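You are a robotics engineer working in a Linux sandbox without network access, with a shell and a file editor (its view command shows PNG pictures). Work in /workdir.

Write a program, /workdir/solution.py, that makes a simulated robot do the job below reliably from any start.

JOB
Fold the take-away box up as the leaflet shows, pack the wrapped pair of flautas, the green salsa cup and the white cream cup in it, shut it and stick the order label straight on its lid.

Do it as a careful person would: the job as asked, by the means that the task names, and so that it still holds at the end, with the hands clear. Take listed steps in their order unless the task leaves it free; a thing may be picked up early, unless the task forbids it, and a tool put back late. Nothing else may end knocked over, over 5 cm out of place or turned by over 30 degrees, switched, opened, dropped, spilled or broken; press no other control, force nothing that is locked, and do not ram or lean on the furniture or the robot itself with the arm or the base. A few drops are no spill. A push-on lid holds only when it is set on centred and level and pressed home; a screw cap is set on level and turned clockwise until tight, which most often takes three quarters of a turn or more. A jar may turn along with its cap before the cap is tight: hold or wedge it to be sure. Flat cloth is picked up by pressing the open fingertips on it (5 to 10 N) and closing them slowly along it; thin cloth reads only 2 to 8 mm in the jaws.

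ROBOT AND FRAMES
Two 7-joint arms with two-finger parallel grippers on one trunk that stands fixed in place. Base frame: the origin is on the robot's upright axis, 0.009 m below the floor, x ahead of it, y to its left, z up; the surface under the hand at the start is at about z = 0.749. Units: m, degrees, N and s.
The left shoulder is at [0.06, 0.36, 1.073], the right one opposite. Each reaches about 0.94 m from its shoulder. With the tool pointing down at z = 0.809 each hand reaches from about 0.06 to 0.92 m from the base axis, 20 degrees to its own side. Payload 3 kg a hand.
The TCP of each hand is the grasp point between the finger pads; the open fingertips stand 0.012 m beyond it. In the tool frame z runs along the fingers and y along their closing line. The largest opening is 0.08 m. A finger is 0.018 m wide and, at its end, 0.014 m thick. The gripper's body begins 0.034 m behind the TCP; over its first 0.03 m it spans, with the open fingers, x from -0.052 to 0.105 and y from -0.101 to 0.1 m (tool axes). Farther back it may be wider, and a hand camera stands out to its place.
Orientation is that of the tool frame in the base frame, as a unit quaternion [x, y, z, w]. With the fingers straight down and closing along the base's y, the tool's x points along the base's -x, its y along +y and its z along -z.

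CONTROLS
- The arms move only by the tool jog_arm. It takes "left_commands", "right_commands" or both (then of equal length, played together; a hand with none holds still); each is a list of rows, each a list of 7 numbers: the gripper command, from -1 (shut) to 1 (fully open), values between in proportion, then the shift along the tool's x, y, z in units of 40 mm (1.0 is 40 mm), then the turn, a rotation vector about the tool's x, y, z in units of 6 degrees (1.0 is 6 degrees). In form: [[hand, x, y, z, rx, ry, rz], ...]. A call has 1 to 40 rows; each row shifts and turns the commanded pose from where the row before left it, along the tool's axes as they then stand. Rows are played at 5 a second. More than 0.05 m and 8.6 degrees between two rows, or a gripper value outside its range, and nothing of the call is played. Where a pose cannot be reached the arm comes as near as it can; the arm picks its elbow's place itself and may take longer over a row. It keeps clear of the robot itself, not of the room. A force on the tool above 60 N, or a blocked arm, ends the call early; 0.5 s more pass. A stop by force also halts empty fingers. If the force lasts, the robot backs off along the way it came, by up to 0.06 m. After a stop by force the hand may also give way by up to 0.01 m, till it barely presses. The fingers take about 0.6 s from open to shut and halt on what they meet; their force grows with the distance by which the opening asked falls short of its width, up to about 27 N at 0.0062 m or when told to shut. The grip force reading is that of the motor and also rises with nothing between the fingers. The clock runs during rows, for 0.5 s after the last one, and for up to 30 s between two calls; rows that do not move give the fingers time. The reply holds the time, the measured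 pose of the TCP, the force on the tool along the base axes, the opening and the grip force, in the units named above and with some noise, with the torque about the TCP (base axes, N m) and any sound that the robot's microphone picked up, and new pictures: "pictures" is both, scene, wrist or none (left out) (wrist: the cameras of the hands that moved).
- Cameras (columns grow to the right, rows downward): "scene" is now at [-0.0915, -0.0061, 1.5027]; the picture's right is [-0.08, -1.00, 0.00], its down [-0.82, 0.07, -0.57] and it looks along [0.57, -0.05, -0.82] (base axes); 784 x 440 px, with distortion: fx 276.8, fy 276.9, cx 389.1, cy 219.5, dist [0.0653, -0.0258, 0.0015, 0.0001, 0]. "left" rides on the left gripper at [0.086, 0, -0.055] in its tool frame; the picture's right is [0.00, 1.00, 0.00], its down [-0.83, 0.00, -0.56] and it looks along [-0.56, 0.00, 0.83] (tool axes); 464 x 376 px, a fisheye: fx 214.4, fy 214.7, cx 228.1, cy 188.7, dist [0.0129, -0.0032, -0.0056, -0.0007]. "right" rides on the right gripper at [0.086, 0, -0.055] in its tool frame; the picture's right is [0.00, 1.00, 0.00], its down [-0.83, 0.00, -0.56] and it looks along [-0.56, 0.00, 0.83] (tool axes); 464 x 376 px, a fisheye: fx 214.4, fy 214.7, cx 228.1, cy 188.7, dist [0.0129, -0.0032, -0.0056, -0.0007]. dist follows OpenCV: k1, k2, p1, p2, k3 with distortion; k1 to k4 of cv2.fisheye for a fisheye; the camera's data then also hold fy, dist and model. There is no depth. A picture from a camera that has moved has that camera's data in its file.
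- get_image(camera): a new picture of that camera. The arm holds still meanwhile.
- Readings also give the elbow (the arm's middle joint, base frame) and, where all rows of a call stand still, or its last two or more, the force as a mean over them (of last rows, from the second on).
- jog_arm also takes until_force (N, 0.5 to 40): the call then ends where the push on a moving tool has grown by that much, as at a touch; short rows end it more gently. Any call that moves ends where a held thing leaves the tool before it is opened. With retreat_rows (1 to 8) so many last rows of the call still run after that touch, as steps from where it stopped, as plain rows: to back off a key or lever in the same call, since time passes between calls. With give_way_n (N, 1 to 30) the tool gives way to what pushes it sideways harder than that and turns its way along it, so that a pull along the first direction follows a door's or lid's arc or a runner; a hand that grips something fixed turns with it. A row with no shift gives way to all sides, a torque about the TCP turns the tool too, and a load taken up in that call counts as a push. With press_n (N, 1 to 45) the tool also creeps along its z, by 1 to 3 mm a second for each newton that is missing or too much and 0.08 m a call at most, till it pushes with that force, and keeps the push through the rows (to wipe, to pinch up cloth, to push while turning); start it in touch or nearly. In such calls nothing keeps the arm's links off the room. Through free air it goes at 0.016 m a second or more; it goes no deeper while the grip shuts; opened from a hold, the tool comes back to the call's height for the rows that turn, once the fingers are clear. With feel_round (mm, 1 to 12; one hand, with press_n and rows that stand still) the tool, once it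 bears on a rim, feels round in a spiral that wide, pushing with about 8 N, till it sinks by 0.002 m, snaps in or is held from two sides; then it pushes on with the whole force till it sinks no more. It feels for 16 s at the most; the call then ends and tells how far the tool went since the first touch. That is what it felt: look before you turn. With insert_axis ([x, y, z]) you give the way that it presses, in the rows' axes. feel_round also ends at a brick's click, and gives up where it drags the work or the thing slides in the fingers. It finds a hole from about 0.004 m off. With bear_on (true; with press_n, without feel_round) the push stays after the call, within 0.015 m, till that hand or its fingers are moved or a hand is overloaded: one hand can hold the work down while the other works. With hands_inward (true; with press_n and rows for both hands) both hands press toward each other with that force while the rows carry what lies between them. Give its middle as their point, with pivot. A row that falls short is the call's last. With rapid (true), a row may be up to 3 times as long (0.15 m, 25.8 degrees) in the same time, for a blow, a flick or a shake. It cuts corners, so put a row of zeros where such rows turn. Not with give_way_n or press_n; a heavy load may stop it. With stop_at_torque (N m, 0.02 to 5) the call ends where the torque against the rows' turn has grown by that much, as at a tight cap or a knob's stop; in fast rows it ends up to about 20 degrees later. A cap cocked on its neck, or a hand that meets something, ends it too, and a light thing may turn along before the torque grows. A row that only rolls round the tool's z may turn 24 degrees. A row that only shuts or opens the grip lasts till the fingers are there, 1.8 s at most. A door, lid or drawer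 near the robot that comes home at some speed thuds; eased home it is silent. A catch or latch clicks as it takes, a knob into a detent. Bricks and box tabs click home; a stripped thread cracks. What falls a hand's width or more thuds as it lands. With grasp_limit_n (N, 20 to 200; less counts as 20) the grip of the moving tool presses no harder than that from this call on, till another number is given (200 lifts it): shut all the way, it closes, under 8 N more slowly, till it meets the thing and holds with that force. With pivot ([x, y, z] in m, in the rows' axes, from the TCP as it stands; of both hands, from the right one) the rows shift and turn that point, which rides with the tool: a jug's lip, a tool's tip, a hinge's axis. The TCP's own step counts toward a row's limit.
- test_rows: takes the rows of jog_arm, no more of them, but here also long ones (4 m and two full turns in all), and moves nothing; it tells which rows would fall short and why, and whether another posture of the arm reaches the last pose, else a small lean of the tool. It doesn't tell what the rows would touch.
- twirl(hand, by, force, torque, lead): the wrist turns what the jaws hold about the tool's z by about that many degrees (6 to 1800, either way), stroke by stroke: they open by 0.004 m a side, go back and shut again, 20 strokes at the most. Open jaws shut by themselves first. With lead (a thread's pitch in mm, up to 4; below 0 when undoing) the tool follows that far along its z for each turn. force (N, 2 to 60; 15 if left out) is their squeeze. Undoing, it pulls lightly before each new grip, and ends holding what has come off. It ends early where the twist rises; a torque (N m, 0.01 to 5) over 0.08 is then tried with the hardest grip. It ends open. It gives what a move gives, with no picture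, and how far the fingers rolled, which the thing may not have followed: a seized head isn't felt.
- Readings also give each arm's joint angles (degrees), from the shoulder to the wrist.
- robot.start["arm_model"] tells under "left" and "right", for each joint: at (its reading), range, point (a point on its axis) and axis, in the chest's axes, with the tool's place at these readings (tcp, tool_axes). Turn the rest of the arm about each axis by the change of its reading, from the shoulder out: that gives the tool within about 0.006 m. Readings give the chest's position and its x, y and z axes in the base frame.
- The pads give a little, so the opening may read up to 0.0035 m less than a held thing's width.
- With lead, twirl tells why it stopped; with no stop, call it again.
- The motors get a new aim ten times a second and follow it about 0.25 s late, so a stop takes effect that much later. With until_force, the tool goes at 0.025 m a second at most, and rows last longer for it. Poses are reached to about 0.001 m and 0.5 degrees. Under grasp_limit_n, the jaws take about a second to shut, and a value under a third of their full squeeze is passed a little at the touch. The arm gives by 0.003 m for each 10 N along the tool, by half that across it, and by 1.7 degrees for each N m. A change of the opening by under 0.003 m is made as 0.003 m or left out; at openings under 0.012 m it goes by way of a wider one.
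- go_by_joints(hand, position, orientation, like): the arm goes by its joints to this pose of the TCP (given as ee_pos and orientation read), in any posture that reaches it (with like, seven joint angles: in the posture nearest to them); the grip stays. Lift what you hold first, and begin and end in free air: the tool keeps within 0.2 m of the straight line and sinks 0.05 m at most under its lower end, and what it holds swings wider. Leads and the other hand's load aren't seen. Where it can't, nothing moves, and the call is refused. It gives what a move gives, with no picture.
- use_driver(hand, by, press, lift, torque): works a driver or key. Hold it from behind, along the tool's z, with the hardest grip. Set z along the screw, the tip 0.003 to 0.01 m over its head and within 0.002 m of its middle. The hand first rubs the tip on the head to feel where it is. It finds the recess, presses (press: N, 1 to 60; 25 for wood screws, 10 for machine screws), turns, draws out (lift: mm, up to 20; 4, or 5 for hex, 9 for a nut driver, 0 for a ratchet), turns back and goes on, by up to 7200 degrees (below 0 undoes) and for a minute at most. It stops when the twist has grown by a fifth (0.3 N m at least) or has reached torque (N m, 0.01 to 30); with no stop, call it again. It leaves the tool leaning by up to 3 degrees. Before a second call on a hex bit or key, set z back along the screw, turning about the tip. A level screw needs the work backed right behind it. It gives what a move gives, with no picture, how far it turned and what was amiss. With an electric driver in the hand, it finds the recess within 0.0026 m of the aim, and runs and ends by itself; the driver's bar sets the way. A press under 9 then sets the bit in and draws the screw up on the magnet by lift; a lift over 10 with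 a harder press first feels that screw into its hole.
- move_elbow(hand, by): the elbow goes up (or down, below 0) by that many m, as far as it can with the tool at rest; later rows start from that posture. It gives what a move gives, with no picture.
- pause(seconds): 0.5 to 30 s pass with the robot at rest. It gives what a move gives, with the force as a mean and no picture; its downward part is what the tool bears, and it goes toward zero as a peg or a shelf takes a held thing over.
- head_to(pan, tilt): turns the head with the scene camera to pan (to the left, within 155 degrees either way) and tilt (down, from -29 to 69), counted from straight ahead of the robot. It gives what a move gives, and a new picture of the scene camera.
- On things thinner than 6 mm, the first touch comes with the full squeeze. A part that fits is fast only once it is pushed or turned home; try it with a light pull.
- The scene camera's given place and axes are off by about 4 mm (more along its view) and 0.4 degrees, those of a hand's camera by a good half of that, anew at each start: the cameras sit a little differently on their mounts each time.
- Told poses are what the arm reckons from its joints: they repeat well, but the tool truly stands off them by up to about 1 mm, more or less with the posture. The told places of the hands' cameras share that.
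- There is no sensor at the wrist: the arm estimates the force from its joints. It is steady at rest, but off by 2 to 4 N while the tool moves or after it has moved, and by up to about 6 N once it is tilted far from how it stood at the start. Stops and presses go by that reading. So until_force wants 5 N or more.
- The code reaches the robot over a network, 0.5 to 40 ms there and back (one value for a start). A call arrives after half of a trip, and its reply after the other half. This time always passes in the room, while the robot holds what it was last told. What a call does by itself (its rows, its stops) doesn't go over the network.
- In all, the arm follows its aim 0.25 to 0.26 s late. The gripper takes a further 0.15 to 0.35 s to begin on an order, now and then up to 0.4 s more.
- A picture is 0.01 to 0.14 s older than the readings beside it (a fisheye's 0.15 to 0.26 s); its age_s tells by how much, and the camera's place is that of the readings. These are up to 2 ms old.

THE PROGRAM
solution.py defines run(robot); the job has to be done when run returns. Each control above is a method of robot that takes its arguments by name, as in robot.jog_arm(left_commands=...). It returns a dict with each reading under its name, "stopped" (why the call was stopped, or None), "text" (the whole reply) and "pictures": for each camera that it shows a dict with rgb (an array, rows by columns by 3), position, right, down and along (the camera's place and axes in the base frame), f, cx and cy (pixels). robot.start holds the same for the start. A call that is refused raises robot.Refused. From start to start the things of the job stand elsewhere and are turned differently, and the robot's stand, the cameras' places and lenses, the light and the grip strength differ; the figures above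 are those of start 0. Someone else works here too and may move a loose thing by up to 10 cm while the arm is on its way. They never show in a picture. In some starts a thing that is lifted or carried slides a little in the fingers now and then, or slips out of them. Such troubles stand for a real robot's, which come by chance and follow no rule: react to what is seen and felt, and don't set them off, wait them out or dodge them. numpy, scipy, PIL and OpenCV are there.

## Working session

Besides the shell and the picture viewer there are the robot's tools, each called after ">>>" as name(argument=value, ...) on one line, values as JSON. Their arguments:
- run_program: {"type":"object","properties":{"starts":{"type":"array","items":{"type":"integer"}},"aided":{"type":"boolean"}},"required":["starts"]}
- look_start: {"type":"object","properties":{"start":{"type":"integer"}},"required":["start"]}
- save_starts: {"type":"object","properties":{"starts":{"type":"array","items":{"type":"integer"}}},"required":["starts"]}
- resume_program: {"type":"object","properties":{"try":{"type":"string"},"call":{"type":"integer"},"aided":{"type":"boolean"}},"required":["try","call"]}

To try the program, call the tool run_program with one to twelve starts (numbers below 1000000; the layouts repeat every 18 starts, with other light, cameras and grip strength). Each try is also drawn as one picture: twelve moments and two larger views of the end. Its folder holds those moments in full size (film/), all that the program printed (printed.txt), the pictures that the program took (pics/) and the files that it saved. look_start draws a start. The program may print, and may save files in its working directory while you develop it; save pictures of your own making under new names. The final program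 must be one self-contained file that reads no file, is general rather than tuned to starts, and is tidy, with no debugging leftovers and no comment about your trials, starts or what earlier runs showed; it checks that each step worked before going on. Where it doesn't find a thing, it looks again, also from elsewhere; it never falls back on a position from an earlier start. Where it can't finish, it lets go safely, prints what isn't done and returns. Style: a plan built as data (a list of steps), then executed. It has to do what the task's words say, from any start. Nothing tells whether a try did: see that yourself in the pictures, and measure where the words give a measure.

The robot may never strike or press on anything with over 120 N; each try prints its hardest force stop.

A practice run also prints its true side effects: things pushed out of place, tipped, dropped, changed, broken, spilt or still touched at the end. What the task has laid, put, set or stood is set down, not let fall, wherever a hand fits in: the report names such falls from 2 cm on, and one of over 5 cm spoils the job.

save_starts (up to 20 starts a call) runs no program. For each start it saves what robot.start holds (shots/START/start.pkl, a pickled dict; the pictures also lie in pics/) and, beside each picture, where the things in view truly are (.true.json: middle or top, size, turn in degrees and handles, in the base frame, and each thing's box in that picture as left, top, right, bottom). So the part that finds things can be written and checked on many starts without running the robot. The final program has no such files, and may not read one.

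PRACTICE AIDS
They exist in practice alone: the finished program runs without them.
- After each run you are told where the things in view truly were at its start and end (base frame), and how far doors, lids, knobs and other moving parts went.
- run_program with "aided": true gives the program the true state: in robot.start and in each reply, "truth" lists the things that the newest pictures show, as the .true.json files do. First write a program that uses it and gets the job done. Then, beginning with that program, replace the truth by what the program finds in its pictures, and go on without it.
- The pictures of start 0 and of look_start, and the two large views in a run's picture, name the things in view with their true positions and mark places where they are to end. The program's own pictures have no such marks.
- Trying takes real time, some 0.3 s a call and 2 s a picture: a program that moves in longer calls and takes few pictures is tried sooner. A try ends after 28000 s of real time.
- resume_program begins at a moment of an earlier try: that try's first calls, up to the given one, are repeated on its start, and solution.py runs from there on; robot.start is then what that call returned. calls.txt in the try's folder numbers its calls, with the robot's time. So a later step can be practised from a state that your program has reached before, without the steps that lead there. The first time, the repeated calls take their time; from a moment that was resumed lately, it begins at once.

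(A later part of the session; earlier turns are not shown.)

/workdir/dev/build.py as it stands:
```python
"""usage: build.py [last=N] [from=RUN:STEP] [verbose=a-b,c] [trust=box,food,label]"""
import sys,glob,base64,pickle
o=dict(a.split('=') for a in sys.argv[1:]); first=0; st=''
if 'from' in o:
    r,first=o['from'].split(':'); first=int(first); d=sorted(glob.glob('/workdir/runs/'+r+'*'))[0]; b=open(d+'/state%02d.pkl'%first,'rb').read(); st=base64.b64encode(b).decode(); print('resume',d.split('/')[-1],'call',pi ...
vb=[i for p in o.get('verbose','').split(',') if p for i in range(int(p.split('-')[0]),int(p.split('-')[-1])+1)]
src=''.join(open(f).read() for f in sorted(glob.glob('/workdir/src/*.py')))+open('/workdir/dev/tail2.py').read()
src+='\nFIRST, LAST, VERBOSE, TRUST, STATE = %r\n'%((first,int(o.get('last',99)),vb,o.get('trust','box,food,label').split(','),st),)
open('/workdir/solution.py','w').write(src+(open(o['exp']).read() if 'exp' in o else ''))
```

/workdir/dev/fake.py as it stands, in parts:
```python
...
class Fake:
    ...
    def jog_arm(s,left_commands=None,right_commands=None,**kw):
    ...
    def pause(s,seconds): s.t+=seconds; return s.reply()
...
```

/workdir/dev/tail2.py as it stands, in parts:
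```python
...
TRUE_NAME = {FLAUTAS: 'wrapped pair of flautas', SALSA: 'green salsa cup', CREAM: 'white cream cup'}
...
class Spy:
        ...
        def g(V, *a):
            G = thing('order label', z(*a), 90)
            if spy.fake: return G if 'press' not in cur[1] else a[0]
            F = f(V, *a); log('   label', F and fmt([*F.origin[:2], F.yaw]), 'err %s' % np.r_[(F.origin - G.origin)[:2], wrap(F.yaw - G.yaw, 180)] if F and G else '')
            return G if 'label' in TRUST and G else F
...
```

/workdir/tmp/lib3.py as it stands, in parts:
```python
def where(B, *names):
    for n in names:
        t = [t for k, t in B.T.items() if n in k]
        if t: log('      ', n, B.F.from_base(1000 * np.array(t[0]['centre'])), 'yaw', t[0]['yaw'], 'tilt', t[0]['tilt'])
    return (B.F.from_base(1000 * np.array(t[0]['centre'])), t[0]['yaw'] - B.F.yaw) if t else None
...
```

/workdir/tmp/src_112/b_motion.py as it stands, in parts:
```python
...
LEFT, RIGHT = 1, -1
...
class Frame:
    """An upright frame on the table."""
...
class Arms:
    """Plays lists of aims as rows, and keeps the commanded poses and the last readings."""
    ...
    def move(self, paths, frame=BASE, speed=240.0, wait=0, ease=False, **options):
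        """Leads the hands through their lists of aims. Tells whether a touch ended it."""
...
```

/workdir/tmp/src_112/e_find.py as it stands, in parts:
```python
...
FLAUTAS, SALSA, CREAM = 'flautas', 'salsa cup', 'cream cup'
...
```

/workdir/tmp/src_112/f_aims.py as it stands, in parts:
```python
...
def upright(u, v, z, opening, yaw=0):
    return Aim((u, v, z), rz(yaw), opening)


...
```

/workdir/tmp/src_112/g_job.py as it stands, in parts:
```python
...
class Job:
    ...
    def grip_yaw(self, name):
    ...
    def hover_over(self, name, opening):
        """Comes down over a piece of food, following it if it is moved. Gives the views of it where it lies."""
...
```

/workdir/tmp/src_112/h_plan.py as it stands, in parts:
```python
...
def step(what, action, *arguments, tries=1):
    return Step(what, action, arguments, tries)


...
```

```bash
cd /workdir && grep -l twirl tmp/*.py; grep -h -n twirl tmp/e*.py | cut -c1-260; grep -il twirl runs/09*/printed.txt runs/09*/log.txt runs/10*/log.txt runs/0[7-8]*/calls.txt runs/09*/calls.txt runs/10*/calls.txt 2>/dev/null; cat tmp/e106.py; grep -n -A12 "== 25" runs/112_start26/log.txt | cut -c1-200; grep -n -A16 "== 25" runs/112_start31/log.txt | cut -c1-200
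```

```text
tmp/e103.py
tmp/e78.py
17:            o(58); r=R.twirl(hand='left',force=force,**kw); log('CURVE twirl',force,kw,r['t'],rd(r),p(),[l for l in r['text'].splitlines() if not l.startswith(('left_','right_','chest','head','t:'))])
21:            A.take(R.twirl(hand='left',by=-6,force=5,lead=-1)); log('CURVE twirl',rd(),A.reading['stopped'],[l for l in A.reading['text'].split('\n') if not l.startswith(('left_','right_','chest','head'))]); A.rest(1); log('CURVE',rd())
runs/103_start3/log.txt
runs/078_start12/calls.txt
runs/078_start13/calls.txt
runs/103_start3/calls.txt
228:== 25 pack the flautas @208
229- t349 L[532 287 939] w80.0  
230-   look 18 left box[0 1 1] y-0 t0 BW=90 L=-58 LLW=82 RIW=94 RLW=81 RWT=86
231-   flautas [578 287 -91] err [-1.   0.3  0. ]
232-   salsa cup [481 326 0] err [ 2.  -0.7  0. ]
233-   cream cup [479 251 0] err [-0.   1.3  0. ]
234- t353 L[0 0 110] w70.1  
235-   look 19 left box[0 1 1] y-0 t0 BW=91 LLW=82 RIW=94 RLW=81 RWT=86
236-   flautas [581 288 -91] err [2.  1.3 0. ]
237- t356 L[0 0 40] w70.1  
238-   look 20 left box[0 1 1] y-0 t0 BW=91 LLW=82 RIW=94 RLW=81 RWT=86
239-   flautas [581 286 -90] err [ 2.  -0.7  1. ]
240- t358 L[0 0 36] w67.0  
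230:== 25 pack the flautas @211
231- t359 L[492 468 935] w79.9  
232-   look 18 left box[-0 2 1] y0 t0 BW=90 L=-58 RIW=99 RLW=82 RWT=80
233-   flautas [499 517 -23] err [-1.2 -0.2 -1. ]
234-   salsa cup [430 450 0] err [1.8 2.8 0. ]
235-   cream cup [504 419 0] err [1.8 1.8 0. ]
236- t361 L[0 0 110] w69.8  
237-   look 19 left box[-0 2 1] y0 t0 BW=90 RIW=99 RLW=82 RWT=80
238-   flautas [500 518 -23] err [-0.2  0.8 -1. ]
239- t363 L[0 0 40] w69.8  
240-   look 20 left box[-0 2 1] y0 t0 BW=90 RIW=99 RLW=82 RWT=80
241-   flautas [502 518 -24] err [ 1.8  0.8 -2. ]
242- t366 L[0 0 36] w67.0  
243- t368 L[0 0 8] w67.0  
244- t370 L[0 0 8] w48.6  
245- t371 L[0 0 20] w48.6  
246- t372 L[0 0 100] w48.6  cat: tmp/e106.py: No such file or directory
```

```bash
cd /workdir && grep -h twirl runs/103_start3/log.txt | cut -c1-600 | head -8; sed -n 12,18p tmp/e103.py | cut -c1-250; sed -n 240,262p runs/112_start26/log.txt | cut -c1-200; echo; sed -n 244,262p runs/112_start31/log.txt | cut -c1-200; tail -5 runs/106_start63/log.txt | cut -c1-500
```

```text
CURVE twirl 2 {'by': -6, 'lead': -0.1} 371.8 19.5/0 19.5/0 ['fingers rolled: -6.0', 'strokes: 1']
CURVE twirl 2 {'by': -30, 'lead': -1} 379.9 17.8/0 17.8/0 ['fingers rolled: -30.0', 'strokes: 1']
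CURVE twirl 5 {'by': -6, 'lead': -0.1} 387.2 17.8/0 17.8/0 ['fingers rolled: -6.0', 'strokes: 1']
CURVE twirl 5 {'by': -30, 'lead': -1} 395.6 17.6/0 17.6/0 ['fingers rolled: -30.0', 'strokes: 1']
CURVE twirl 10 {'by': -6, 'lead': -0.1} 403.1 17.6/0 17.6/0 ['fingers rolled: -6.0', 'strokes: 1']
CURVE twirl 10 {'by': -30, 'lead': -1} 411.2 17.6/0 17.6/0 ['fingers rolled: -30.0', 'strokes: 1']
    def two(a,b): o(56); o(a); return o(b)+'>'+o(b,b,dz=.3)
    for name,f,n in (('plain48',lambda:two(56,48),20),('late48',lambda:late(48),20),('51>50',lambda:two(51,50),8),('51>49.4',lambda:two(51,49.4),8),('51>49',lambda:two(51,49),8),('50>49',lambda:two(50,49),8),('52>51',lambda:two(52,51),3),('52>50',lam
        log('CURVE',name,' '.join(f() for k in range(n)))
    for force in (2,5,10):
        for kw in (dict(by=-6,lead=-0.1),dict(by=-30,lead=-1)):
            o(58); r=R.twirl(hand='left',force=force,**kw); log('CURVE twirl',force,kw,r['t'],rd(r),p(),[l for l in r['text'].splitlines() if not l.startswith(('left_','right_','chest','head','t:'))])
    o(70)
 t358 L[0 0 36] w67.0  
 t359 L[0 0 8] w67.0  
 t361 L[0 0 8] w48.4  
 t362 L[0 0 20] w48.4  
 t364 L[0 0 100] w48.4  
 t367 L[-20 0 110] w48.4  
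   look 21 right box[0 1 1] y-0 t0 BW=90 RIW=94 RWT=86
   box [451 -21 1] moved 2 err [ 0.7 -0.8  1. ] 
   look 22 left box[0 1 1] y-0 t0 BW=90 RIW=94 RWT=86
TROUBLE the flautas are not in the fingers
   look 23 left right box[0 1 1] y-0 t0 BW=90 RIW=94 RWT=86
 t372 L[423 -21 909] w48.4  
 t375 L[591 286 939] w80.0  
   look 24 left box[0 1 1] y-0 t0 BW=90 L=-58 LLW=82 RIW=94 RLW=81 RWT=86
   flautas [582 286 -91] err [ 1.  -0.7  0. ]
   salsa cup [480 325 0] err [ 1.  -1.7  0. ]
   cream cup [480 251 0] err [1.  1.3 0. ]
 t379 L[0 0 110] w70.1  
   look 25 left box[0 1 1] y-0 t0 BW=91 LLW=82 RIW=94 RLW=81 RWT=86
   flautas [582 289 -90] err [1.  2.3 1. ]
 t381 L[0 0 40] w70.1  
   look 26 left box[0 1 1] y-0 t0 BW=91 LLW=82 RIW=94 RLW=81 RWT=86
   flautas [580 287 90] err [-1.   0.3  1. ]

 t370 L[0 0 8] w48.6  
 t371 L[0 0 20] w48.6  
 t372 L[0 0 100] w48.6  
 t377 L[-20 0 110] d[-2 1 -3] w48.6  
   look 21 right box[-0 2 1] y0 t0 BW=90 RIW=99 RWT=80
   box [454 -18 0] moved 3 err [1.4 0.5 0.3] 
   look 22 left box[-0 2 1] y0 t0 BW=90 RIW=99 RWT=80
TROUBLE the flautas are not in the fingers
   look 23 left right box[-0 2 1] y0 t0 BW=90 RIW=99 RWT=80
 t382 L[425 -20 901] w48.6  
 t385 L[512 518 935] d[2 -1 1] w79.9  
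   look 24 left box[-0 2 1] y0 t0 BW=90 L=-58 RIW=99 RLW=82 RWT=80
   flautas [500 521 -25] err [-0.2  2.8 -2. ]
   salsa cup [431 449 0] err [2.8 1.8 0. ]
   cream cup [504 420 0] err [1.8 2.8 0. ]
 t388 L[0 0 110] w69.8  
   look 25 left box[-0 2 1] y0 t0 BW=90 RIW=99 RLW=82 RWT=80
   flautas [502 519 -26] err [ 1.8  0.8 -3. ]
 t391 L[0 0 40] w69.8  tail: cannot open 'runs/106_start63/log.txt' for reading: No such file or directory
```

```bash
cd /workdir && grep -h -A1 twirl runs/078_start1[23]/printed.txt runs/078_start1[23]/log.txt 2>/dev/null| cut -c1-400 | head -8; cat tmp/e78.py | cut -c1-220; grep -h CURVE runs/103_start3/log.txt | cut -c1-400 | head -12; ls runs/106_start63; cat runs/106_start63/printed.txt | cut -c1-900 | head
```

```text
CURVE twirl 12.4/0 None ['t: 126.3', 'fingers rolled: -6.0', 'strokes: 1']
CURVE 12.4/0
--
CURVE twirl 2.0/0CRACK None ['t: 31.3', 'heard: crack', 'fingers rolled: -6.0', 'strokes: 1']
CURVE 2.0/0

def curve(job):
    A,E,R=job.arms,job.eyes,job.robot
    for name in (SALSA,CREAM):
        job.hover_over(name,80)
        t=R.all[TRUE_NAME[name]]; D=1000*t['size'][1]; spot=Frame(*E.food[name].origin[:2],1000*t['foot_top_z'][0],job.grip_yaw(name))
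        go=lambda z,w,**k: Arms.move(A,{LEFT:[upright(0,0,z,w)]},spot,**k)
        rd=lambda: '%.1f/%.0f%s'%(A.width(LEFT)-D,A.squeeze(LEFT),'CRACK' if 'crack' in A.reading['text'] else '')
        def lifted(): R.get_image(camera='left'); return 1000*R.all[TRUE_NAME[name]]['foot_top_z'][0]-spot.origin[2]
        go(15,D+14,speed=60)
        if name==SALSA and D>55:
            for n in (1,2,3):
                out=[]
                for k in range(8):
                    go(16.5,D+5+k,wait=2); t0=A.reading['t']; Arms.move(A,{LEFT:[upright(0,0,16.5-.7*(i+1),D-4.5) for i in range(n)]},spot); o='%.1f:'%(A.reading['t']-t0)+rd(); A.rest(.5); out.append(o+'>'+rd())
                log('CURVE',' '.join(out))
        elif name==CREAM and D<55:
            for d in (-.5,-.9,-1.2,-1.5,-1.8):
                go(15,D+4,wait=2); t0=A.reading['t']; go(15,D+d,wait=4); o='%.1fs '%(A.reading['t']-t0)+rd(); go(25,D+d,wait=2); log('CURVE fine',d,o,rd(),lifted()); go(15,D+d)
        else:
            A.take(R.twirl(hand='left',by=-6,force=5,lead=-1)); log('CURVE twirl',rd(),A.reading['stopped'],[l for l in A.reading['text'].split('\n') if not l.startswith(('left_','right_','chest','head'))]); A.rest(1); l
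            w=A.width(LEFT); A.aim[LEFT]=A.measured(LEFT,w); go(40,w,wait=3); log('CURVE',rd(),lifted()); go(15,w)
        go(15,76,wait=3); go(80,76)
PLAN=[PLAN[0],step('curve',curve)]
CURVE keys ['stopped', 'text', 'taken', 'truth', 'pictures'] ['stopped', 'text', 'every row is in reach', 'truth', 'pictures']
CURVE plain48 -1.0/2>-1.0/2 -1.7/8>-3.1/19L -1.4/4>-3.6/18L -1.5/8>-2.5/19L -1.0/3>-1.0/3 -1.0/3>-1.0/2 -3.5/18L>-3.6/17 -3.5/18L>-3.6/17 -3.3/18L>-3.6/18 -1.9/21L>-1.2/2 -1.0/3>-1.0/3 -1.5/7>-3.6/18L -2.7/19L>-3.6/17 -3.5/18L>-3.6/18 -1.5/7>-3.5/18L -3.6/18L>-3.6/18 -3.5/18L>-3.6/18 -3.5/18L>-3.6/18 -2.7/20L>-1.0/3 -1.0/2>-1.0/3
CURVE late48 -1.0/2>-1.0/2 -1.0/2>-1.0/2 -1.0/2>-1.0/2 -1.0/3>-1.0/3 -1.0/2>-1.0/3 -1.0/2>-1.0/2 -1.0/3>-1.0/2 -1.0/2>-1.0/3 -1.0/2>-1.0/2 -1.0/2>-1.0/3 -1.0/3>-1.0/2 -1.0/3>-1.0/2 -1.0/2>-1.0/3 -1.0/2>-1.0/2 -1.0/2>-1.0/3 -1.0/2>-1.0/2 -1.0/2>-1.0/2 -1.0/2>-1.0/2 -1.0/3>-1.0/3 -1.0/2>-1.0/3
CURVE 51>50 1.1/0>1.1/0 1.1/0>1.1/0 1.1/0>1.1/0 1.1/0>1.1/0 1.1/0>1.1/0 1.1/0>1.1/0 1.1/0>1.1/0 1.1/0>1.1/0
CURVE 51>49.4 1.1/0>1.1/0 1.1/0>1.1/0 1.1/0>1.1/0 1.1/0>1.1/0 1.1/0>1.1/0 1.1/0>1.1/0 1.1/0>1.1/0 1.1/0>1.1/0
CURVE 51>49 -0.8/2L>-0.8/2 -0.8/2>-0.8/2L -0.8/2>-0.8/2L -0.8/2>-0.8/2 -0.8/2>-0.8/2 -0.8/2>-0.8/2 -0.8/2>-0.8/2 -0.8/3>-0.8/2
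CURVE 50>49 -3.5/15>-3.5/16 0.5/0>0.5/0 0.5/0>0.5/0 0.5/0>0.5/0 0.5/0>0.5/0 0.5/0>0.5/0 0.5/0>0.5/0 0.5/0>0.5/0
CURVE 52>51 2.4/0>2.4/0 2.4/0>2.4/0 2.4/0>2.4/0
CURVE 52>50 -0.2/1>-0.2/0 -0.4/1>-0.4/2 1.5/0>1.5/0
CURVE twirl 2 {'by': -6, 'lead': -0.1} 371.8 19.5/0 19.5/0 ['fingers rolled: -6.0', 'strokes: 1']
CURVE twirl 2 {'by': -30, 'lead': -1} 379.9 17.8/0 17.8/0 ['fingers rolled: -30.0', 'strokes: 1']
CURVE twirl 5 {'by': -6, 'lead': -0.1} 387.2 17.8/0 17.8/0 ['fingers rolled: -6.0', 'strokes: 1']
calls.txt
film
film.png
g.txt
printed.txt
solution.py
```

```bash
cd /workdir && sed -n 1,11p tmp/e103.py | cut -c1-240; cat > tmp/e113.py <<'E'
import time, random
def curve(job):
    A,E,R=job.arms,job.eyes,job.robot
    rnd=random.Random(5); out=open('g.txt','w')
    def o(w,n=1): return R.jog_arm(left_commands=[[w/40-1,0,0,0,0,0,0]]*n)
    def rd(r): return '%.2f %.2f %.1f %d %d'%(r['t'],1000*r['left_gripper_width'],r['left_grasp_force'],'left the tool' in r['text'],'crack' in r['text'])
    done=0
    for name in (SALSA,CREAM):
        E.box.origin[2]=1000*R.all[TRUE_NAME[FLAUTAS]]['foot_top_z'][0]-8
        job.hover_over(name,80)
        t=R.all[TRUE_NAME[name]]; D=round(1000*t['size'][1]); spot=Frame(*E.food[name].origin[:2],1000*t['foot_top_z'][0],job.grip_yaw(name))
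        go=lambda z,w,**k: Arms.move(A,{LEFT:[upright(0,0,z,w)]},spot,**k)
        go(15,D+14,speed=60); miss=0
        while done<160 and miss<4:
            order=D-rnd.choice((1,2,2,3,3,4)); pre=min(order+rnd.choice((3,3,4,5,6,7,10,14,19)),D+18); n=rnd.choice((1,5)); sl=rnd.uniform(0,.2)
            o(D+12); r0=o(pre); time.sleep(sl); r1=o(order,n); r2=R.pause(seconds=.6)
            print(D,pre,order,n,'%.3f'%sl,rd(r0),rd(r1),rd(r2),file=out,flush=True); done+=1
            miss=miss+1 if r2['left_grasp_force']<.8 and r1['left_grasp_force']<.8 and order<D-1 else 0
        o(76); go(80,76)
        if done>=160: break
PLAN=[PLAN[0],step('curve',curve)]
E
python dev/build.py trust=food exp=tmp/e113.py
```

```text
import time
def curve(job):
    A,E,R=job.arms,job.eyes,job.robot
    E.box.origin[2]=1000*R.all[TRUE_NAME[FLAUTAS]]['foot_top_z'][0]-8
    job.hover_over(SALSA,80); job.reach_round(SALSA,50,14)
    def rd(r): return '%.1f/%.0f%s'%(1000*r['left_gripper_width']-50,r['left_grasp_force'],'L' if 'left the tool' in r['text'] else '')
    def o(*ws,dz=0,**k): return rd(R.jog_arm(left_commands=[[w/40-1,0,0,(-1)**i*dz/40,0,0,0] for i,w in enumerate(ws)],**k))
    p=lambda:rd(R.pause(seconds=1.0))
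    log('CURVE keys',list(R.get_image(camera='left')),list(R.test_rows(left_commands=[[1,0,0,0,0,0,0]])))
    def late(w):
        o(80); a=o(80,w,dz=.3); time.sleep(2); return a+'>'+o(w,w,dz=.3)
```

>>> run_program(starts=[3,26,31,57], aided=true)

```text
start 3: the program ran to its end; ended at 798 s after 664 calls; force stops 0; side effects: none; picture: runs/113_start3/film.png
truly, at the start (base frame, m): take-away box middle [0.405, -0.004, 0.738], turned -112.0 degrees; wrapped pair of flautas middle [0.313, 0.335, 0.758], turned 85.0 degrees; take-away box inside top [0.408, -0.006, 0.74], turned -112.0 degrees; green salsa cup middle [0.408, 0.286, 0.757], turned 85.0 degrees; white cream cup middle [0.415, 0.367, 0.757], turned 85.0 degrees; order label middle [0.51, -0.446, 0.812], turned -47.0 degrees; take-away box tuck flap middle [0.657, -0.106, 0.738], turned to -0.0 degrees (shut 90.0, open 0.0); take-away box left inner wall middle [0.479, 0.181, 0.738], turned to 0.0 degrees (shut 90.0, open 0.0); take-away box left wall top middle [0.466, 0.149, 0.738], turned to 0.0 degrees (shut 90.0, open 0.0); pink prep board middle [0.37, 0.33, 0.741], turned 85.0 degrees; take-away box lid middle [0.576, -0.073, 0.738], turned to -0.0 degrees (shut 90.0, open 0.0); take-away box right lid wing middle [0.535, -0.176, 0.738], turned to 0.0 degrees (shut 90.0, open 0.0); take-away box left outer wall middle [0.453, 0.117, 0.738], turned to 0.0 degrees (shut 90.0, open 0.0); take-away box left front ear middle [0.365, 0.144, 0.738], turned to -0.0 degrees (shut 90.0, open 0.0); take-away box left back ear middle [0.535, 0.075, 0.738], turned to 0.0 degrees (shut 90.0, open 0.0); striped tortilla cloth middle [0.578, 0.501, 0.755], its own corners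 [[0.688, 0.477, 0.741], [0.628, 0.551, 0.743], [0.534, 0.468, 0.744], [0.616, 0.501, 0.759]], 19% lying open
truly, at the end (base frame, m): take-away box middle [0.405, -0.004, 0.738], turned -112.0 degrees; wrapped pair of flautas middle [0.313, 0.335, 0.758], turned 85.0 degrees; take-away box inside top [0.408, -0.006, 0.74], turned -112.0 degrees; green salsa cup middle [0.407, 0.285, 0.757], turned 85.0 degrees; white cream cup middle [0.415, 0.367, 0.757], turned 85.0 degrees; order label middle [0.51, -0.446, 0.812], turned -47.0 degrees; pink prep board middle [0.37, 0.33, 0.741], turned 85.0 degrees; take-away box left inner wall middle [0.479, 0.181, 0.738], turned to 0.0 degrees (shut 90.0, open 0.0); take-away box left front ear middle [0.365, 0.144, 0.738], turned to -0.0 degrees (shut 90.0, open 0.0); take-away box left wall top middle [0.466, 0.149, 0.738], turned to 0.0 degrees (shut 90.0, open 0.0); take-away box right back ear middle [0.444, -0.152, 0.738], turned to 0.0 degrees (shut 90.0, open 0.0); take-away box right lid wing middle [0.535, -0.176, 0.738], turned to 0.0 degrees (shut 90.0, open 0.0); take-away box left outer wall middle [0.453, 0.117, 0.738], turned to 0.0 degrees (shut 90.0, open 0.0); take-away box right outer wall middle [0.356, -0.125, 0.738], turned to 0.0 degrees (shut 90.0, open 0.0); take-away box back wall middle [0.491, -0.039, 0.738], turned to -0.0 degrees (shut 90.0, open 0.0); take-away box right wall top middle [0.343, -0.157, 0.738], turned to 0.0 degrees (shut 90.0, open 0.0)
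truly, parts that move: take-away box tuck flap turns from 90 (shut) to 0 (open) degrees: -0 at the start, -0 to -0 on the way, -0 at the end; take-away box left inner wall turns from 90 (shut) to 0 (open) degrees: 0 at the start, 0 to 0 on the way, 0 at the end; take-away box left wall top turns from 90 (shut) to 0 (open) degrees: 0 at the start, 0 to 0 on the way, 0 at the end; take-away box lid turns from 90 (shut) to 0 (open) degrees: -0 at the start, -0 to -0 on the way, -0 at the end; take-away box right lid wing turns from 90 (shut) to 0 (open) degrees: 0 at the start, 0 to 0 on the way, 0 at the end; take-away box left outer wall turns from 90 (shut) to 0 (open) degrees: 0 at the start, 0 to 0 on the way, 0 at the end; take-away box left front ear turns from 90 (shut) to 0 (open) degrees: -0 at the start, -0 to -0 on the way, -0 at the end; take-away box left back ear turns from 90 (shut) to 0 (open) degrees: 0 at the start, 0 to 0 on the way, 0 at the end

start 26: the program ran to its end; ended at 822 s after 667 calls; force stops 0; side effects: none; picture: runs/113_start26/film.png
truly, at the start (base frame, m): take-away box middle [0.448, -0.156, 0.75], turned -39.0 degrees; wrapped pair of flautas middle [0.579, 0.287, 0.77], turned -91.0 degrees; take-away box inside top [0.45, -0.153, 0.752], turned -39.0 degrees; green salsa cup middle [0.479, 0.327, 0.769], turned -91.0 degrees; white cream cup middle [0.479, 0.25, 0.769], turned -91.0 degrees; order label middle [0.404, -0.467, 0.824], turned -87.0 degrees; take-away box right back ear middle [0.601, -0.161, 0.75], turned to 0.0 degrees (shut 90.0, open 0.0); take-away box right wall top middle [0.577, -0.259, 0.75], turned to 0.0 degrees (shut 90.0, open 0.0); take-away box right outer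 wall middle [0.55, -0.238, 0.75], turned to 0.0 degrees (shut 90.0, open 0.0); take-away box right inner wall middle [0.604, -0.281, 0.75], turned to 0.0 degrees (shut 90.0, open 0.0); take-away box right lid wing middle [0.65, -0.08, 0.75], turned to 0.0 degrees (shut 90.0, open 0.0); take-away box right front ear middle [0.486, -0.304, 0.75], turned to -0.0 degrees (shut 90.0, open 0.0); take-away box back wall middle [0.506, -0.084, 0.75], turned to -0.0 degrees (shut 90.0, open 0.0); take-away box lid middle [0.563, -0.012, 0.75], turned to 0.0 degrees (shut 90.0, open 0.0); take-away box front wall middle [0.39, -0.229, 0.75], turned to 0.0 degrees (shut 90.0, open 0.0); box leaflet middle [0.877, -0.166, 0.882], turned -100.0 degrees
truly, at the end (base frame, m): take-away box middle [0.448, -0.156, 0.75], turned -39.0 degrees; wrapped pair of flautas middle [0.58, 0.287, 0.77], turned -91.0 degrees; take-away box inside top [0.45, -0.153, 0.752], turned -39.0 degrees; green salsa cup middle [0.507, 0.313, 0.769], turned -92.0 degrees; white cream cup middle [0.479, 0.25, 0.769], turned -91.0 degrees; order label middle [0.404, -0.467, 0.824], turned -87.0 degrees; pink prep board middle [0.521, 0.288, 0.753], turned -91.0 degrees; take-away box right front ear middle [0.486, -0.304, 0.75], turned to -0.0 degrees (shut 90.0, open 0.0); take-away box right outer wall middle [0.55, -0.238, 0.75], turned to 0.0 degrees (shut 90.0, open 0.0); take-away box right wall top middle [0.577, -0.259, 0.75], turned to 0.0 degrees (shut 90.0, open 0.0); take-away box right inner wall middle [0.604, -0.281, 0.75], turned to 0.0 degrees (shut 90.0, open 0.0); take-away box front wall middle [0.39, -0.229, 0.75], turned to 0.0 degrees (shut 90.0, open 0.0); take-away box right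 back ear middle [0.601, -0.161, 0.75], turned to 0.0 degrees (shut 90.0, open 0.0); striped tortilla cloth middle [0.722, 0.422, 0.767], its own corners [[0.824, 0.377, 0.753], [0.78, 0.461, 0.756], [0.671, 0.399, 0.757], [0.759, 0.415, 0.771]], 19% lying open; take-away box back wall middle [0.506, -0.084, 0.75], turned to -0.0 degrees (shut 90.0, open 0.0); label feeder middle [0.43, -0.466, 0.786], turned -87.0 degrees
truly, parts that move: take-away box right back ear turns from 90 (shut) to 0 (open) degrees: 0 at the start, 0 to 0 on the way, 0 at the end; take-away box right wall top turns from 90 (shut) to 0 (open) degrees: 0 at the start, 0 to 0 on the way, 0 at the end; take-away box right outer wall turns from 90 (shut) to 0 (open) degrees: 0 at the start, 0 to 0 on the way, 0 at the end; take-away box right inner wall turns from 90 (shut) to 0 (open) degrees: 0 at the start, 0 to 0 on the way, 0 at the end; take-away box right lid wing turns from 90 (shut) to 0 (open) degrees: 0 at the start, 0 to 0 on the way, 0 at the end; take-away box right front ear turns from 90 (shut) to 0 (open) degrees: -0 at the start, -0 to -0 on the way, -0 at the end; take-away box back wall turns from 90 (shut) to 0 (open) degrees: -0 at the start, -0 to -0 on the way, -0 at the end; take-away box lid turns from 90 (shut) to 0 (open) degrees: 0 at the start, 0 to 0 on the way, 0 at the end

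start 31: the program ran to its end; ended at 812 s after 664 calls; force stops 0; side effects: none; picture: runs/113_start31/film.png
truly, at the start (base frame, m): take-away box middle [0.533, 0.114, 0.746], turned -134.0 degrees; wrapped pair of flautas middle [0.5, 0.517, 0.765], turned -22.0 degrees; take-away box inside top [0.536, 0.111, 0.748], turned -134.0 degrees; green salsa cup middle [0.428, 0.447, 0.765], turned -22.0 degrees; white cream cup middle [0.502, 0.417, 0.765], turned -22.0 degrees; order label middle [0.533, -0.37, 0.82], turned -63.0 degrees; take-away box right back ear middle [0.515, -0.038, 0.746], turned to 0.0 degrees (shut 90.0, open 0.0); take-away box right lid wing middle [0.591, -0.094, 0.746], turned to 0.0 degrees (shut 90.0, open 0.0); take-away box back wall middle [0.6, 0.05, 0.746], turned to -0.0 degrees (shut 90.0, open 0.0); take-away box right outer wall middle [0.443, 0.02, 0.746], turned to 0.0 degrees (shut 90.0, open 0.0); pink prep board middle [0.48, 0.468, 0.749], turned -22.0 degrees; take-away box lid middle [0.666, -0.013, 0.746], turned to 0.0 degrees (shut 90.0, open 0.0); take-away box right wall top middle [0.419, -0.006, 0.746], turned to 0.0 degrees (shut 90.0, open 0.0); take-away box right inner wall middle [0.396, -0.03, 0.746], turned to 0.0 degrees (shut 90.0, open 0.0); take-away box tuck flap middle [0.73, -0.074, 0.746], turned to -0.0 degrees (shut 90.0, open 0.0); take-away box right front ear middle [0.382, 0.088, 0.746], turned to -0.0 degrees (shut 90.0, open 0.0)
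truly, at the end (base frame, m): take-away box middle [0.533, 0.114, 0.746], turned -134.0 degrees; wrapped pair of flautas middle [0.5, 0.517, 0.765], turned -22.0 degrees; take-away box inside top [0.536, 0.111, 0.748], turned -134.0 degrees; green salsa cup middle [0.428, 0.447, 0.765], turned -24.0 degrees; white cream cup middle [0.502, 0.417, 0.765], turned -22.0 degrees; order label middle [0.533, -0.37, 0.82], turned -63.0 degrees; pink prep board middle [0.48, 0.468, 0.749], turned -22.0 degrees; take-away box right lid wing middle [0.591, -0.094, 0.746], turned to 0.0 degrees (shut 90.0, open 0.0); take-away box right back ear middle [0.515, -0.038, 0.746], turned to 0.0 degrees (shut 90.0, open 0.0); take-away box lid middle [0.666, -0.013, 0.746], turned to 0.0 degrees (shut 90.0, open 0.0); take-away box back wall middle [0.6, 0.05, 0.746], turned to -0.0 degrees (shut 90.0, open 0.0); take-away box tuck flap middle [0.73, -0.074, 0.746], turned to -0.0 degrees (shut 90.0, open 0.0); take-away box left front ear middle [0.551, 0.266, 0.746], turned to -0.0 degrees (shut 90.0, open 0.0); take-away box right outer wall middle [0.443, 0.02, 0.746], turned to 0.0 degrees (shut 90.0, open 0.0); take-away box right wall top middle [0.419, -0.006, 0.746], turned to 0.0 degrees (shut 90.0, open 0.0); take-away box left lid wing middle [0.743, 0.066, 0.746], turned to 0.0 degrees (shut 90.0, open 0.0)
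truly, parts that move: take-away box right back ear turns from 90 (shut) to 0 (open) degrees: 0 at the start, 0 to 0 on the way, 0 at the end; take-away box right lid wing turns from 90 (shut) to 0 (open) degrees: 0 at the start, 0 to 0 on the way, 0 at the end; take-away box back wall turns from 90 (shut) to 0 (open) degrees: -0 at the start, -0 to -0 on the way, -0 at the end; take-away box right outer wall turns from 90 (shut) to 0 (open) degrees: 0 at the start, 0 to 0 on the way, 0 at the end; take-away box lid turns from 90 (shut) to 0 (open) degrees: 0 at the start, 0 to 0 on the way, 0 at the end; take-away box right wall top turns from 90 (shut) to 0 (open) degrees: 0 at the start, 0 to 0 on the way, 0 at the end; take-away box right inner wall turns from 90 (shut) to 0 (open) degrees: 0 at the start, 0 to 0 on the way, 0 at the end; take-away box tuck flap turns from 90 (shut) to 0 (open) degrees: -0 at the start, -0 to -0 on the way, -0 at the end

start 57: the program ran to its end; ended at 102 s after 88 calls; force stops 0; side effects: order salsa broken; order cream broken; picture: runs/113_start57/film.png
truly, at the start (base frame, m): take-away box middle [0.405, -0.004, 0.738], turned -112.0 degrees; wrapped pair of flautas middle [0.313, 0.335, 0.758], turned 85.0 degrees; take-away box inside top [0.408, -0.006, 0.74], turned -112.0 degrees; green salsa cup middle [0.408, 0.286, 0.757], turned 85.0 degrees; white cream cup middle [0.415, 0.367, 0.757], turned 85.0 degrees; order label middle [0.51, -0.446, 0.812], turned -47.0 degrees; take-away box right lid wing middle [0.535, -0.176, 0.738], turned to 0.0 degrees (shut 90.0, open 0.0); take-away box lid middle [0.576, -0.073, 0.738], turned to -0.0 degrees (shut 90.0, open 0.0); take-away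 box tuck flap middle [0.657, -0.106, 0.738], turned to -0.0 degrees (shut 90.0, open 0.0); take-away box right back ear middle [0.444, -0.152, 0.738], turned to 0.0 degrees (shut 90.0, open 0.0); take-away box back wall middle [0.491, -0.039, 0.738], turned to -0.0 degrees (shut 90.0, open 0.0); take-away box left lid wing middle [0.618, 0.029, 0.738], turned to 0.0 degrees (shut 90.0, open 0.0); striped tortilla cloth middle [0.578, 0.501, 0.755], its own corners [[0.688, 0.477, 0.741], [0.628, 0.551, 0.743], [0.534, 0.468, 0.744], [0.616, 0.501, 0.759]], 19% lying open; pink prep board middle [0.37, 0.33, 0.741], turned 85.0 degrees; take-away box right outer wall middle [0.356, -0.125, 0.738], turned to 0.0 degrees (shut 90.0, open 0.0); label feeder middle [0.529, -0.428, 0.774], turned -47.0 degrees
truly, at the end (base frame, m): take-away box middle [0.405, -0.004, 0.738], turned -112.0 degrees; wrapped pair of flautas middle [0.313, 0.335, 0.758], turned 85.0 degrees; take-away box inside top [0.408, -0.006, 0.74], turned -112.0 degrees; green salsa cup middle [0.408, 0.286, 0.757], turned 85.0 degrees; white cream cup middle [0.415, 0.367, 0.757], turned 84.0 degrees; order label middle [0.51, -0.446, 0.812], turned -47.0 degrees; pink prep board middle [0.37, 0.33, 0.741], turned 85.0 degrees; take-away box right back ear middle [0.444, -0.152, 0.738], turned to 0.0 degrees (shut 90.0, open 0.0); take-away box right lid wing middle [0.535, -0.176, 0.738], turned to 0.0 degrees (shut 90.0, open 0.0); take-away box left inner wall middle [0.479, 0.181, 0.738], turned to 0.0 degrees (shut 90.0, open 0.0); take-away box right outer wall middle [0.356, -0.125, 0.738], turned to 0.0 degrees (shut 90.0, open 0.0); take-away box right wall top middle [0.343, -0.157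, 0.738], turned to 0.0 degrees (shut 90.0, open 0.0); take-away box back wall middle [0.491, -0.039, 0.738], turned to -0.0 degrees (shut 90.0, open 0.0); striped tortilla cloth middle [0.578, 0.501, 0.755], its own corners [[0.688, 0.477, 0.741], [0.628, 0.551, 0.743], [0.534, 0.468, 0.744], [0.616, 0.501, 0.759]], 19% lying open; take-away box lid middle [0.576, -0.073, 0.738], turned to -0.0 degrees (shut 90.0, open 0.0); take-away box right inner wall middle [0.33, -0.189, 0.738], turned to 0.0 degrees (shut 90.0, open 0.0)
truly, parts that move: take-away box right lid wing turns from 90 (shut) to 0 (open) degrees: 0 at the start, 0 to 0 on the way, 0 at the end; take-away box lid turns from 90 (shut) to 0 (open) degrees: -0 at the start, -0 to -0 on the way, -0 at the end; take-away box tuck flap turns from 90 (shut) to 0 (open) degrees: -0 at the start, -0 to -0 on the way, -0 at the end; take-away box right back ear turns from 90 (shut) to 0 (open) degrees: 0 at the start, 0 to 0 on the way, 0 at the end; take-away box back wall turns from 90 (shut) to 0 (open) degrees: -0 at the start, -0 to -0 on the way, -0 at the end; take-away box left lid wing turns from 90 (shut) to 0 (open) degrees: 0 at the start, 0 to 0 on the way, 0 at the end; take-away box right outer wall turns from 90 (shut) to 0 (open) degrees: 0 at the start, 0 to 0 on the way, 0 at the end; take-away box left inner wall turns from 90 (shut) to 0 (open) degrees: 0 at the start, 0 to 0 on the way, 0 at the end
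```

```bash
cd /workdir && cat > tmp/an113.py <<'E'
import numpy as np,sys,collections
for s in sys.argv[1:]:
    a=np.loadtxt(f'runs/{s}/g.txt')
    D,pre,o,n,sl,t0,w0,g0,L0,c0,t1,w1,g1,L1,c1,t2,w2,g2,L2,c2=a.T
    print(s,'D',set(D),len(a))
    for d in sorted(set(D-o)):
        m=D-o==d
        cl=collections.Counter('%.1f/%.0f'%(w-q,g) if g<13 else 'B' for w,q,g in zip(w2[m],o[m],np.maximum(g1,g2)[m]))
        print(' D-%d'%d,' '.join('%sx%d'%kv for kv in sorted(cl.items(),key=lambda kv:-kv[1])))
    B=np.maximum(g1,g2)>13
    print('  by step',' '.join('%d:%d/%d'%(k,B[pre-o==k].sum(),(pre-o==k).sum()) for k in sorted(set(pre-o))),' by n',[(k,int(B[n==k].sum()),int((n==k).sum())) for k in (1,5)])
E
python tmp/an113.py 113_start3 113_start26 113_start31 113_start57
```

```text
113_start3 D {np.float64(50.0)} 160
 D-1 0.2/1x8 Bx6 -0.7/4x3 0.4/1x2
 D-2 Bx29 0.8/2x16 1.0/2x3 0.6/2x3 1.0/3x2 0.8/3x2 0.6/4x1 0.6/6x1
 D-3 1.1/4x12 1.5/4x11 1.5/3x8 1.1/5x8 1.3/4x7 1.3/5x5 1.5/5x4 0.9/5x2 1.1/6x1 0.9/4x1 1.3/3x1
 D-4 1.9/5x7 1.7/6x6 1.9/7x3 1.9/6x3 1.7/8x1 Bx1 1.7/5x1 1.5/6x1 1.5/7x1
  by step 3:9/36 4:4/19 5:3/16 6:6/21 7:1/15 10:5/19 14:7/21 19:1/13  by n [(1, 13, 72), (5, 23, 88)]
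113_start26 D {np.float64(59.0)} 160
 D-1 0.3/0x10 0.3/1x6 0.0/1x2 0.0/2x1
 D-2 -0.6/9x26 -0.6/10x12 0.3/4x3 Bx3 0.3/5x3 -0.3/10x2 -0.6/8x2 0.3/3x2 -0.3/11x1 0.3/6x1 -0.9/10x1 -0.9/9x1
 D-3 Bx17 0.1/10x16 1.0/6x4 0.1/11x4 0.4/9x3 0.4/12x2 1.0/7x2 0.4/11x2 0.7/7x2 0.1/9x2 0.4/10x2 1.0/8x1 0.1/4x1 0.7/8x1 0.7/6x1
 D-4 Bx10 0.8/12x4 1.1/10x3 1.1/12x2 1.4/12x1 1.4/11x1 1.4/10x1 1.1/11x1 1.4/9x1
  by step 3:6/36 4:5/19 5:3/16 6:2/21 7:2/15 10:7/19 14:2/21 19:3/13  by n [(1, 14, 72), (5, 16, 88)]
113_start31 D {np.float64(52.0)} 160
 D-1 0.1/2x7 0.1/1x6 -0.2/3x4 0.1/0x1 0.1/3x1
 D-2 -0.3/11x16 0.8/4x14 0.4/5x10 Bx4 0.8/5x4 -0.3/12x4 0.4/4x2 0.0/11x2 0.0/10x1
 D-3 Bx20 1.0/8x19 1.0/9x8 1.0/7x6 0.7/11x4 0.7/12x3
 D-4 Bx20 1.7/12x3 1.7/11x1
  by step 3:9/36 4:7/19 5:6/16 6:6/21 7:3/15 10:4/19 14:4/21 19:5/13  by n [(1, 23, 72), (5, 21, 88)]
113_start57 D {np.float64(50.0)} 13
 D-1 -0.1/0x1
 D-2 0.1/0x4
 D-3 0.0/0x4 0.0/7x1 0.0/10x1
 D-4 Bx1 0.0/0x1
  by step 3:0/1 4:0/2 5:0/4 6:0/2 10:0/1 14:0/1 19:1/2  by n [(1, 1, 9), (5, 0, 4)]
```

```bash
cd /workdir && python - <<'E'
import numpy as np
for s,ds in (('113_start31',(3,4)),('113_start3',(2,))):
    a=np.loadtxt(f'runs/{s}/g.txt')
    D,pre,o,n,sl,t0,w0,g0,L0,c0,t1,w1,g1,L1,c1,t2,w2,g2,L2,c2=a.T
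    for d in ds:
        print(s,'D-',d)
        m=np.where(D-o==d)[0]
        m=sorted(m,key=lambda i:(n[i],pre[i]-o[i],sl[i]))
        print(' | '.join('n%d s%d %.2f %.1fs %.1f/%.0f%s>%.1f/%.0f'%(n[i],pre[i]-o[i],sl[i],t1[i]-t0[i]-sl[i],w1[i]-o[i],g1[i],'L'*int(L1[i]),w2[i]-o[i],g2[i]) for i in m[:60]))
E
```

```text
113_start31 D- 3
n1 s3 0.05 1.3s 0.7/12>0.7/12 | n1 s3 0.09 1.2s 0.3/20>-1.1/49 | n1 s3 0.10 1.2s 1.0/7>1.0/7 | n1 s3 0.15 1.3s 0.7/7>0.7/11 | n1 s4 0.03 1.5s -0.8/50L>1.0/8 | n1 s4 0.04 1.2s 1.0/8>1.0/9 | n1 s4 0.20 1.2s 1.0/8>1.0/8 | n1 s5 0.08 0.9s 0.7/21>1.0/8 | n1 s5 0.09 1.1s 1.0/7>1.0/7 | n1 s5 0.15 1.0s 1.0/7>1.0/7 | n1 s5 0.15 1.6s 0.7/6L>1.0/9 | n1 s6 0.04 1.9s 0.3/4L>1.0/7 | n1 s6 0.09 0.9s 1.0/7>1.0/7 | n1 s6 0.17 1.5s -1.1/49L>-1.1/49 | n1 s6 0.18 1.5s -0.8/50L>1.0/8 | n1 s7 0.09 0.9s 1.0/8>1.0/8 | n1 s7 0.09 0.9s 1.0/8>1.0/8 | n1 s7 0.11 1.8s -1.1/49L>0.3/20 | n1 s10 0.01 1.7s 0.3/4L>1.0/9 | n1 s10 0.02 1.1s 1.0/8>1.0/9 | n1 s10 0.05 1.8s 0.0/2L>1.0/8 | n1 s14 0.03 1.2s 1.0/7>1.0/7 | n1 s14 0.03 1.5s -1.1/50L>-1.1/49 | n1 s14 0.04 1.3s 0.7/12>0.7/11 | n1 s14 0.08 0.9s 1.0/8>1.0/8 | n1 s14 0.18 1.6s -1.1/49L>-1.1/49 | n1 s19 0.00 1.1s 1.0/8>1.0/8 | n1 s19 0.05 1.1s 0.3/20>-0.4/51 | n1 s19 0.07 0.9s 1.0/8>1.0/8 | n1 s19 0.14 1.1s 1.0/8>1.0/8 | n5 s3 0.01 1.5s 1.0/8>1.0/8 | n5 s3 0.01 1.6s 1.0/8>1.0/8 | n5 s3 0.01 1.6s -1.1/49L>-1.1/50 | n5 s3 0.09 1.5s 1.0/7>1.0/8 | n5 s3 0.11 1.5s 1.0/8>1.0/8 | n5 s3 0.18 1.5s 0.7/11>0.7/11 | n5 s3 0.19 1.5s 1.0/8>1.0/9 | n5 s4 0.02 1.6s -1.1/50L>-1.1/49 | n5 s4 0.13 1.6s 1.0/8>1.0/8 | n5 s4 0.16 1.4s 1.0/8>1.0/7 | n5 s4 0.17 1.7s -1.1/49L>-1.1/49 | n5 s4 0.19 1.5s 1.0/9>1.0/8 | n5 s5 0.11 1.5s -1.1/49L>-1.1/49 | n5 s5 0.17 1.7s -1.1/48L>-1.1/48 | n5 s6 0.16 1.5s -1.1/49L>-1.1/50 | n5 s6 0.18 1.9s 1.0/7>1.0/8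 | n5 s7 0.06 1.8s 1.0/8>1.0/7 | n5 s7 0.09 1.7s 0.7/11>0.7/11 | n5 s7 0.12 1.7s 1.0/8>1.0/8 | n5 s7 0.18 1.7s 1.0/7L>1.0/8 | n5 s10 0.09 2.1s 0.7/11>0.7/12 | n5 s10 0.09 1.9s 1.0/8>1.0/8 | n5 s10 0.14 2.0s 1.0/8>1.0/9 | n5 s10 0.17 1.5s -1.1/49L>1.0/9 | n5 s14 0.02 1.5s 0.0/53L>-1.1/49 | n5 s14 0.10 2.1s 0.7/11>0.7/11 | n5 s19 0.01 1.9s 1.0/8>1.0/9 | n5 s19 0.05 1.8s -1.1/49L>-1.1/49 | n5 s19 0.06 1.9s -1.1/49L>1.0/8 | n5 s19 0.19 1.8s 9.7/0L>0.3/53
113_start31 D- 4
n1 s3 0.13 1.7s 1.7/14>1.7/14 | n1 s3 0.17 1.4s 1.7/13>1.7/14 | n1 s3 0.18 1.4s 1.7/13>1.7/14 | n1 s4 0.20 1.4s 1.7/13>1.7/13 | n1 s5 0.01 0.9s 1.7/15>1.7/16 | n1 s5 0.09 1.1s 1.7/16>1.7/16 | n1 s7 0.03 1.1s 1.7/16>1.7/16 | n1 s10 0.06 1.3s 1.3/16>1.3/16 | n1 s10 0.12 1.1s 1.7/15>1.7/15 | n1 s14 0.15 1.1s 1.7/16>1.7/15 | n1 s19 0.06 1.6s 1.7/16>1.7/16 | n1 s19 0.17 1.1s 1.7/11>1.7/11 | n5 s3 0.02 2.0s 1.7/13>1.7/13 | n5 s3 0.02 1.9s 1.7/14>1.7/14 | n5 s3 0.07 1.6s 1.3/18>1.3/18 | n5 s4 0.20 1.9s 1.3/18>1.3/18 | n5 s5 0.06 1.7s 1.7/12>1.7/12 | n5 s5 0.09 1.9s 1.7/16>1.7/15 | n5 s6 0.05 1.6s 1.7/15>1.7/15 | n5 s6 0.13 1.7s 1.7/14>1.7/14 | n5 s7 0.06 1.8s 1.7/14>1.7/13 | n5 s10 0.10 2.1s 1.3/17>1.3/17 | n5 s10 0.19 1.9s 1.7/12>1.7/12 | n5 s14 0.07 1.9s 1.7/12>1.7/12
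113_start3 D- 2
n1 s3 0.02 1.2s 0.6/4>0.6/4 | n1 s3 0.13 1.3s -2.0/17L>-2.0/17 | n1 s3 0.20 1.3s 1.0/3>1.0/3 | n1 s4 0.00 1.2s 0.8/2>0.8/2 | n1 s4 0.13 1.3s 0.6/2>0.6/2 | n1 s4 0.18 1.2s 0.8/2>0.8/3 | n1 s5 0.13 1.1s 0.8/2>0.8/2 | n1 s6 0.01 1.4s -2.0/17L>-2.0/17 | n1 s6 0.09 1.5s -0.1/21L>-1.6/18 | n1 s6 0.09 0.9s 0.8/2>0.8/2 | n1 s6 0.16 1.1s 1.0/3>1.0/3 | n1 s10 0.11 1.7s -1.5/18L>-1.6/18 | n1 s10 0.14 1.1s 0.8/2>0.8/2 | n1 s10 0.15 1.2s -2.0/17L>-2.0/16 | n1 s10 0.19 0.9s 1.0/2>1.0/2 | n1 s14 0.11 1.3s -2.0/17L>-2.0/17 | n1 s14 0.12 1.0s 0.6/4>-1.6/17 | n1 s19 0.04 1.2s 1.0/2>1.0/2 | n1 s19 0.16 1.1s -0.9/18>-2.0/17 | n5 s3 0.02 1.4s -0.3/6L>0.6/2 | n5 s3 0.05 1.3s -2.0/16L>-2.0/16 | n5 s3 0.06 1.2s -2.0/17L>-2.0/16 | n5 s3 0.06 1.5s 0.8/2>0.8/2 | n5 s3 0.06 1.5s 1.0/2>1.0/2 | n5 s3 0.07 1.3s -2.0/17L>-2.0/17 | n5 s3 0.08 1.2s -2.0/17L>-2.0/16 | n5 s3 0.08 1.7s -1.8/17L>-2.0/17 | n5 s3 0.11 1.5s -2.0/17L>-2.0/17 | n5 s3 0.16 1.5s 0.8/2>0.8/2 | n5 s3 0.16 1.5s 0.8/2>0.8/2 | n5 s3 0.18 1.5s 0.6/2>0.6/2 | n5 s4 0.04 1.3s -2.0/17L>-2.0/17 | n5 s4 0.06 1.5s -1.1/18L>-1.6/18 | n5 s4 0.06 1.6s -0.9/18L>1.0/3 | n5 s4 0.14 1.5s -2.0/17L>-2.0/17 | n5 s4 0.18 1.5s 0.8/2>0.8/2 | n5 s6 0.02 1.9s 0.8/2>0.8/2 | n5 s6 0.03 1.8s 0.6/2>0.6/2 | n5 s6 0.10 1.2s -2.0/16L>-2.0/17 | n5 s6 0.10 1.9s 0.8/2>0.8/2 | n5 s6 0.11 1.4s -2.0/17L>-2.0/17 | n5 s6 0.14 1.6s -1.6/18L>-1.6/18 | n5 s6 0.16 1.8s 0.8/2>0.8/2 | n5 s7 0.09 1.9s 0.8/2>0.8/2 | n5 s7 0.16 1.3s -2.0/17L>-2.0/16 | n5 s10 0.03 1.8s 0.8/2>0.8/2 | n5 s10 0.09 1.3s -2.0/17L>-2.0/17 | n5 s10 0.18 1.2s -2.0/17L>-2.0/17 | n5 s10 0.19 1.3s -2.0/17L>-2.0/17 | n5 s14 0.03 1.9s 0.8/2>0.8/2 | n5 s14 0.04 1.7s 0.8/2>0.8/2 | n5 s14 0.06 1.3s -2.0/16L>-2.0/17 | n5 s14 0.10 1.3s -2.0/17L>-2.0/17 | n5 s14 0.11 2.0s 0.8/2>0.8/3 | n5 s14 0.14 1.4s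 -2.0/17L>-2.0/17 | n5 s14 0.14 1.7s -1.1/19L>-1.6/17 | n5 s14 0.19 1.9s 0.8/2>0.8/2
```

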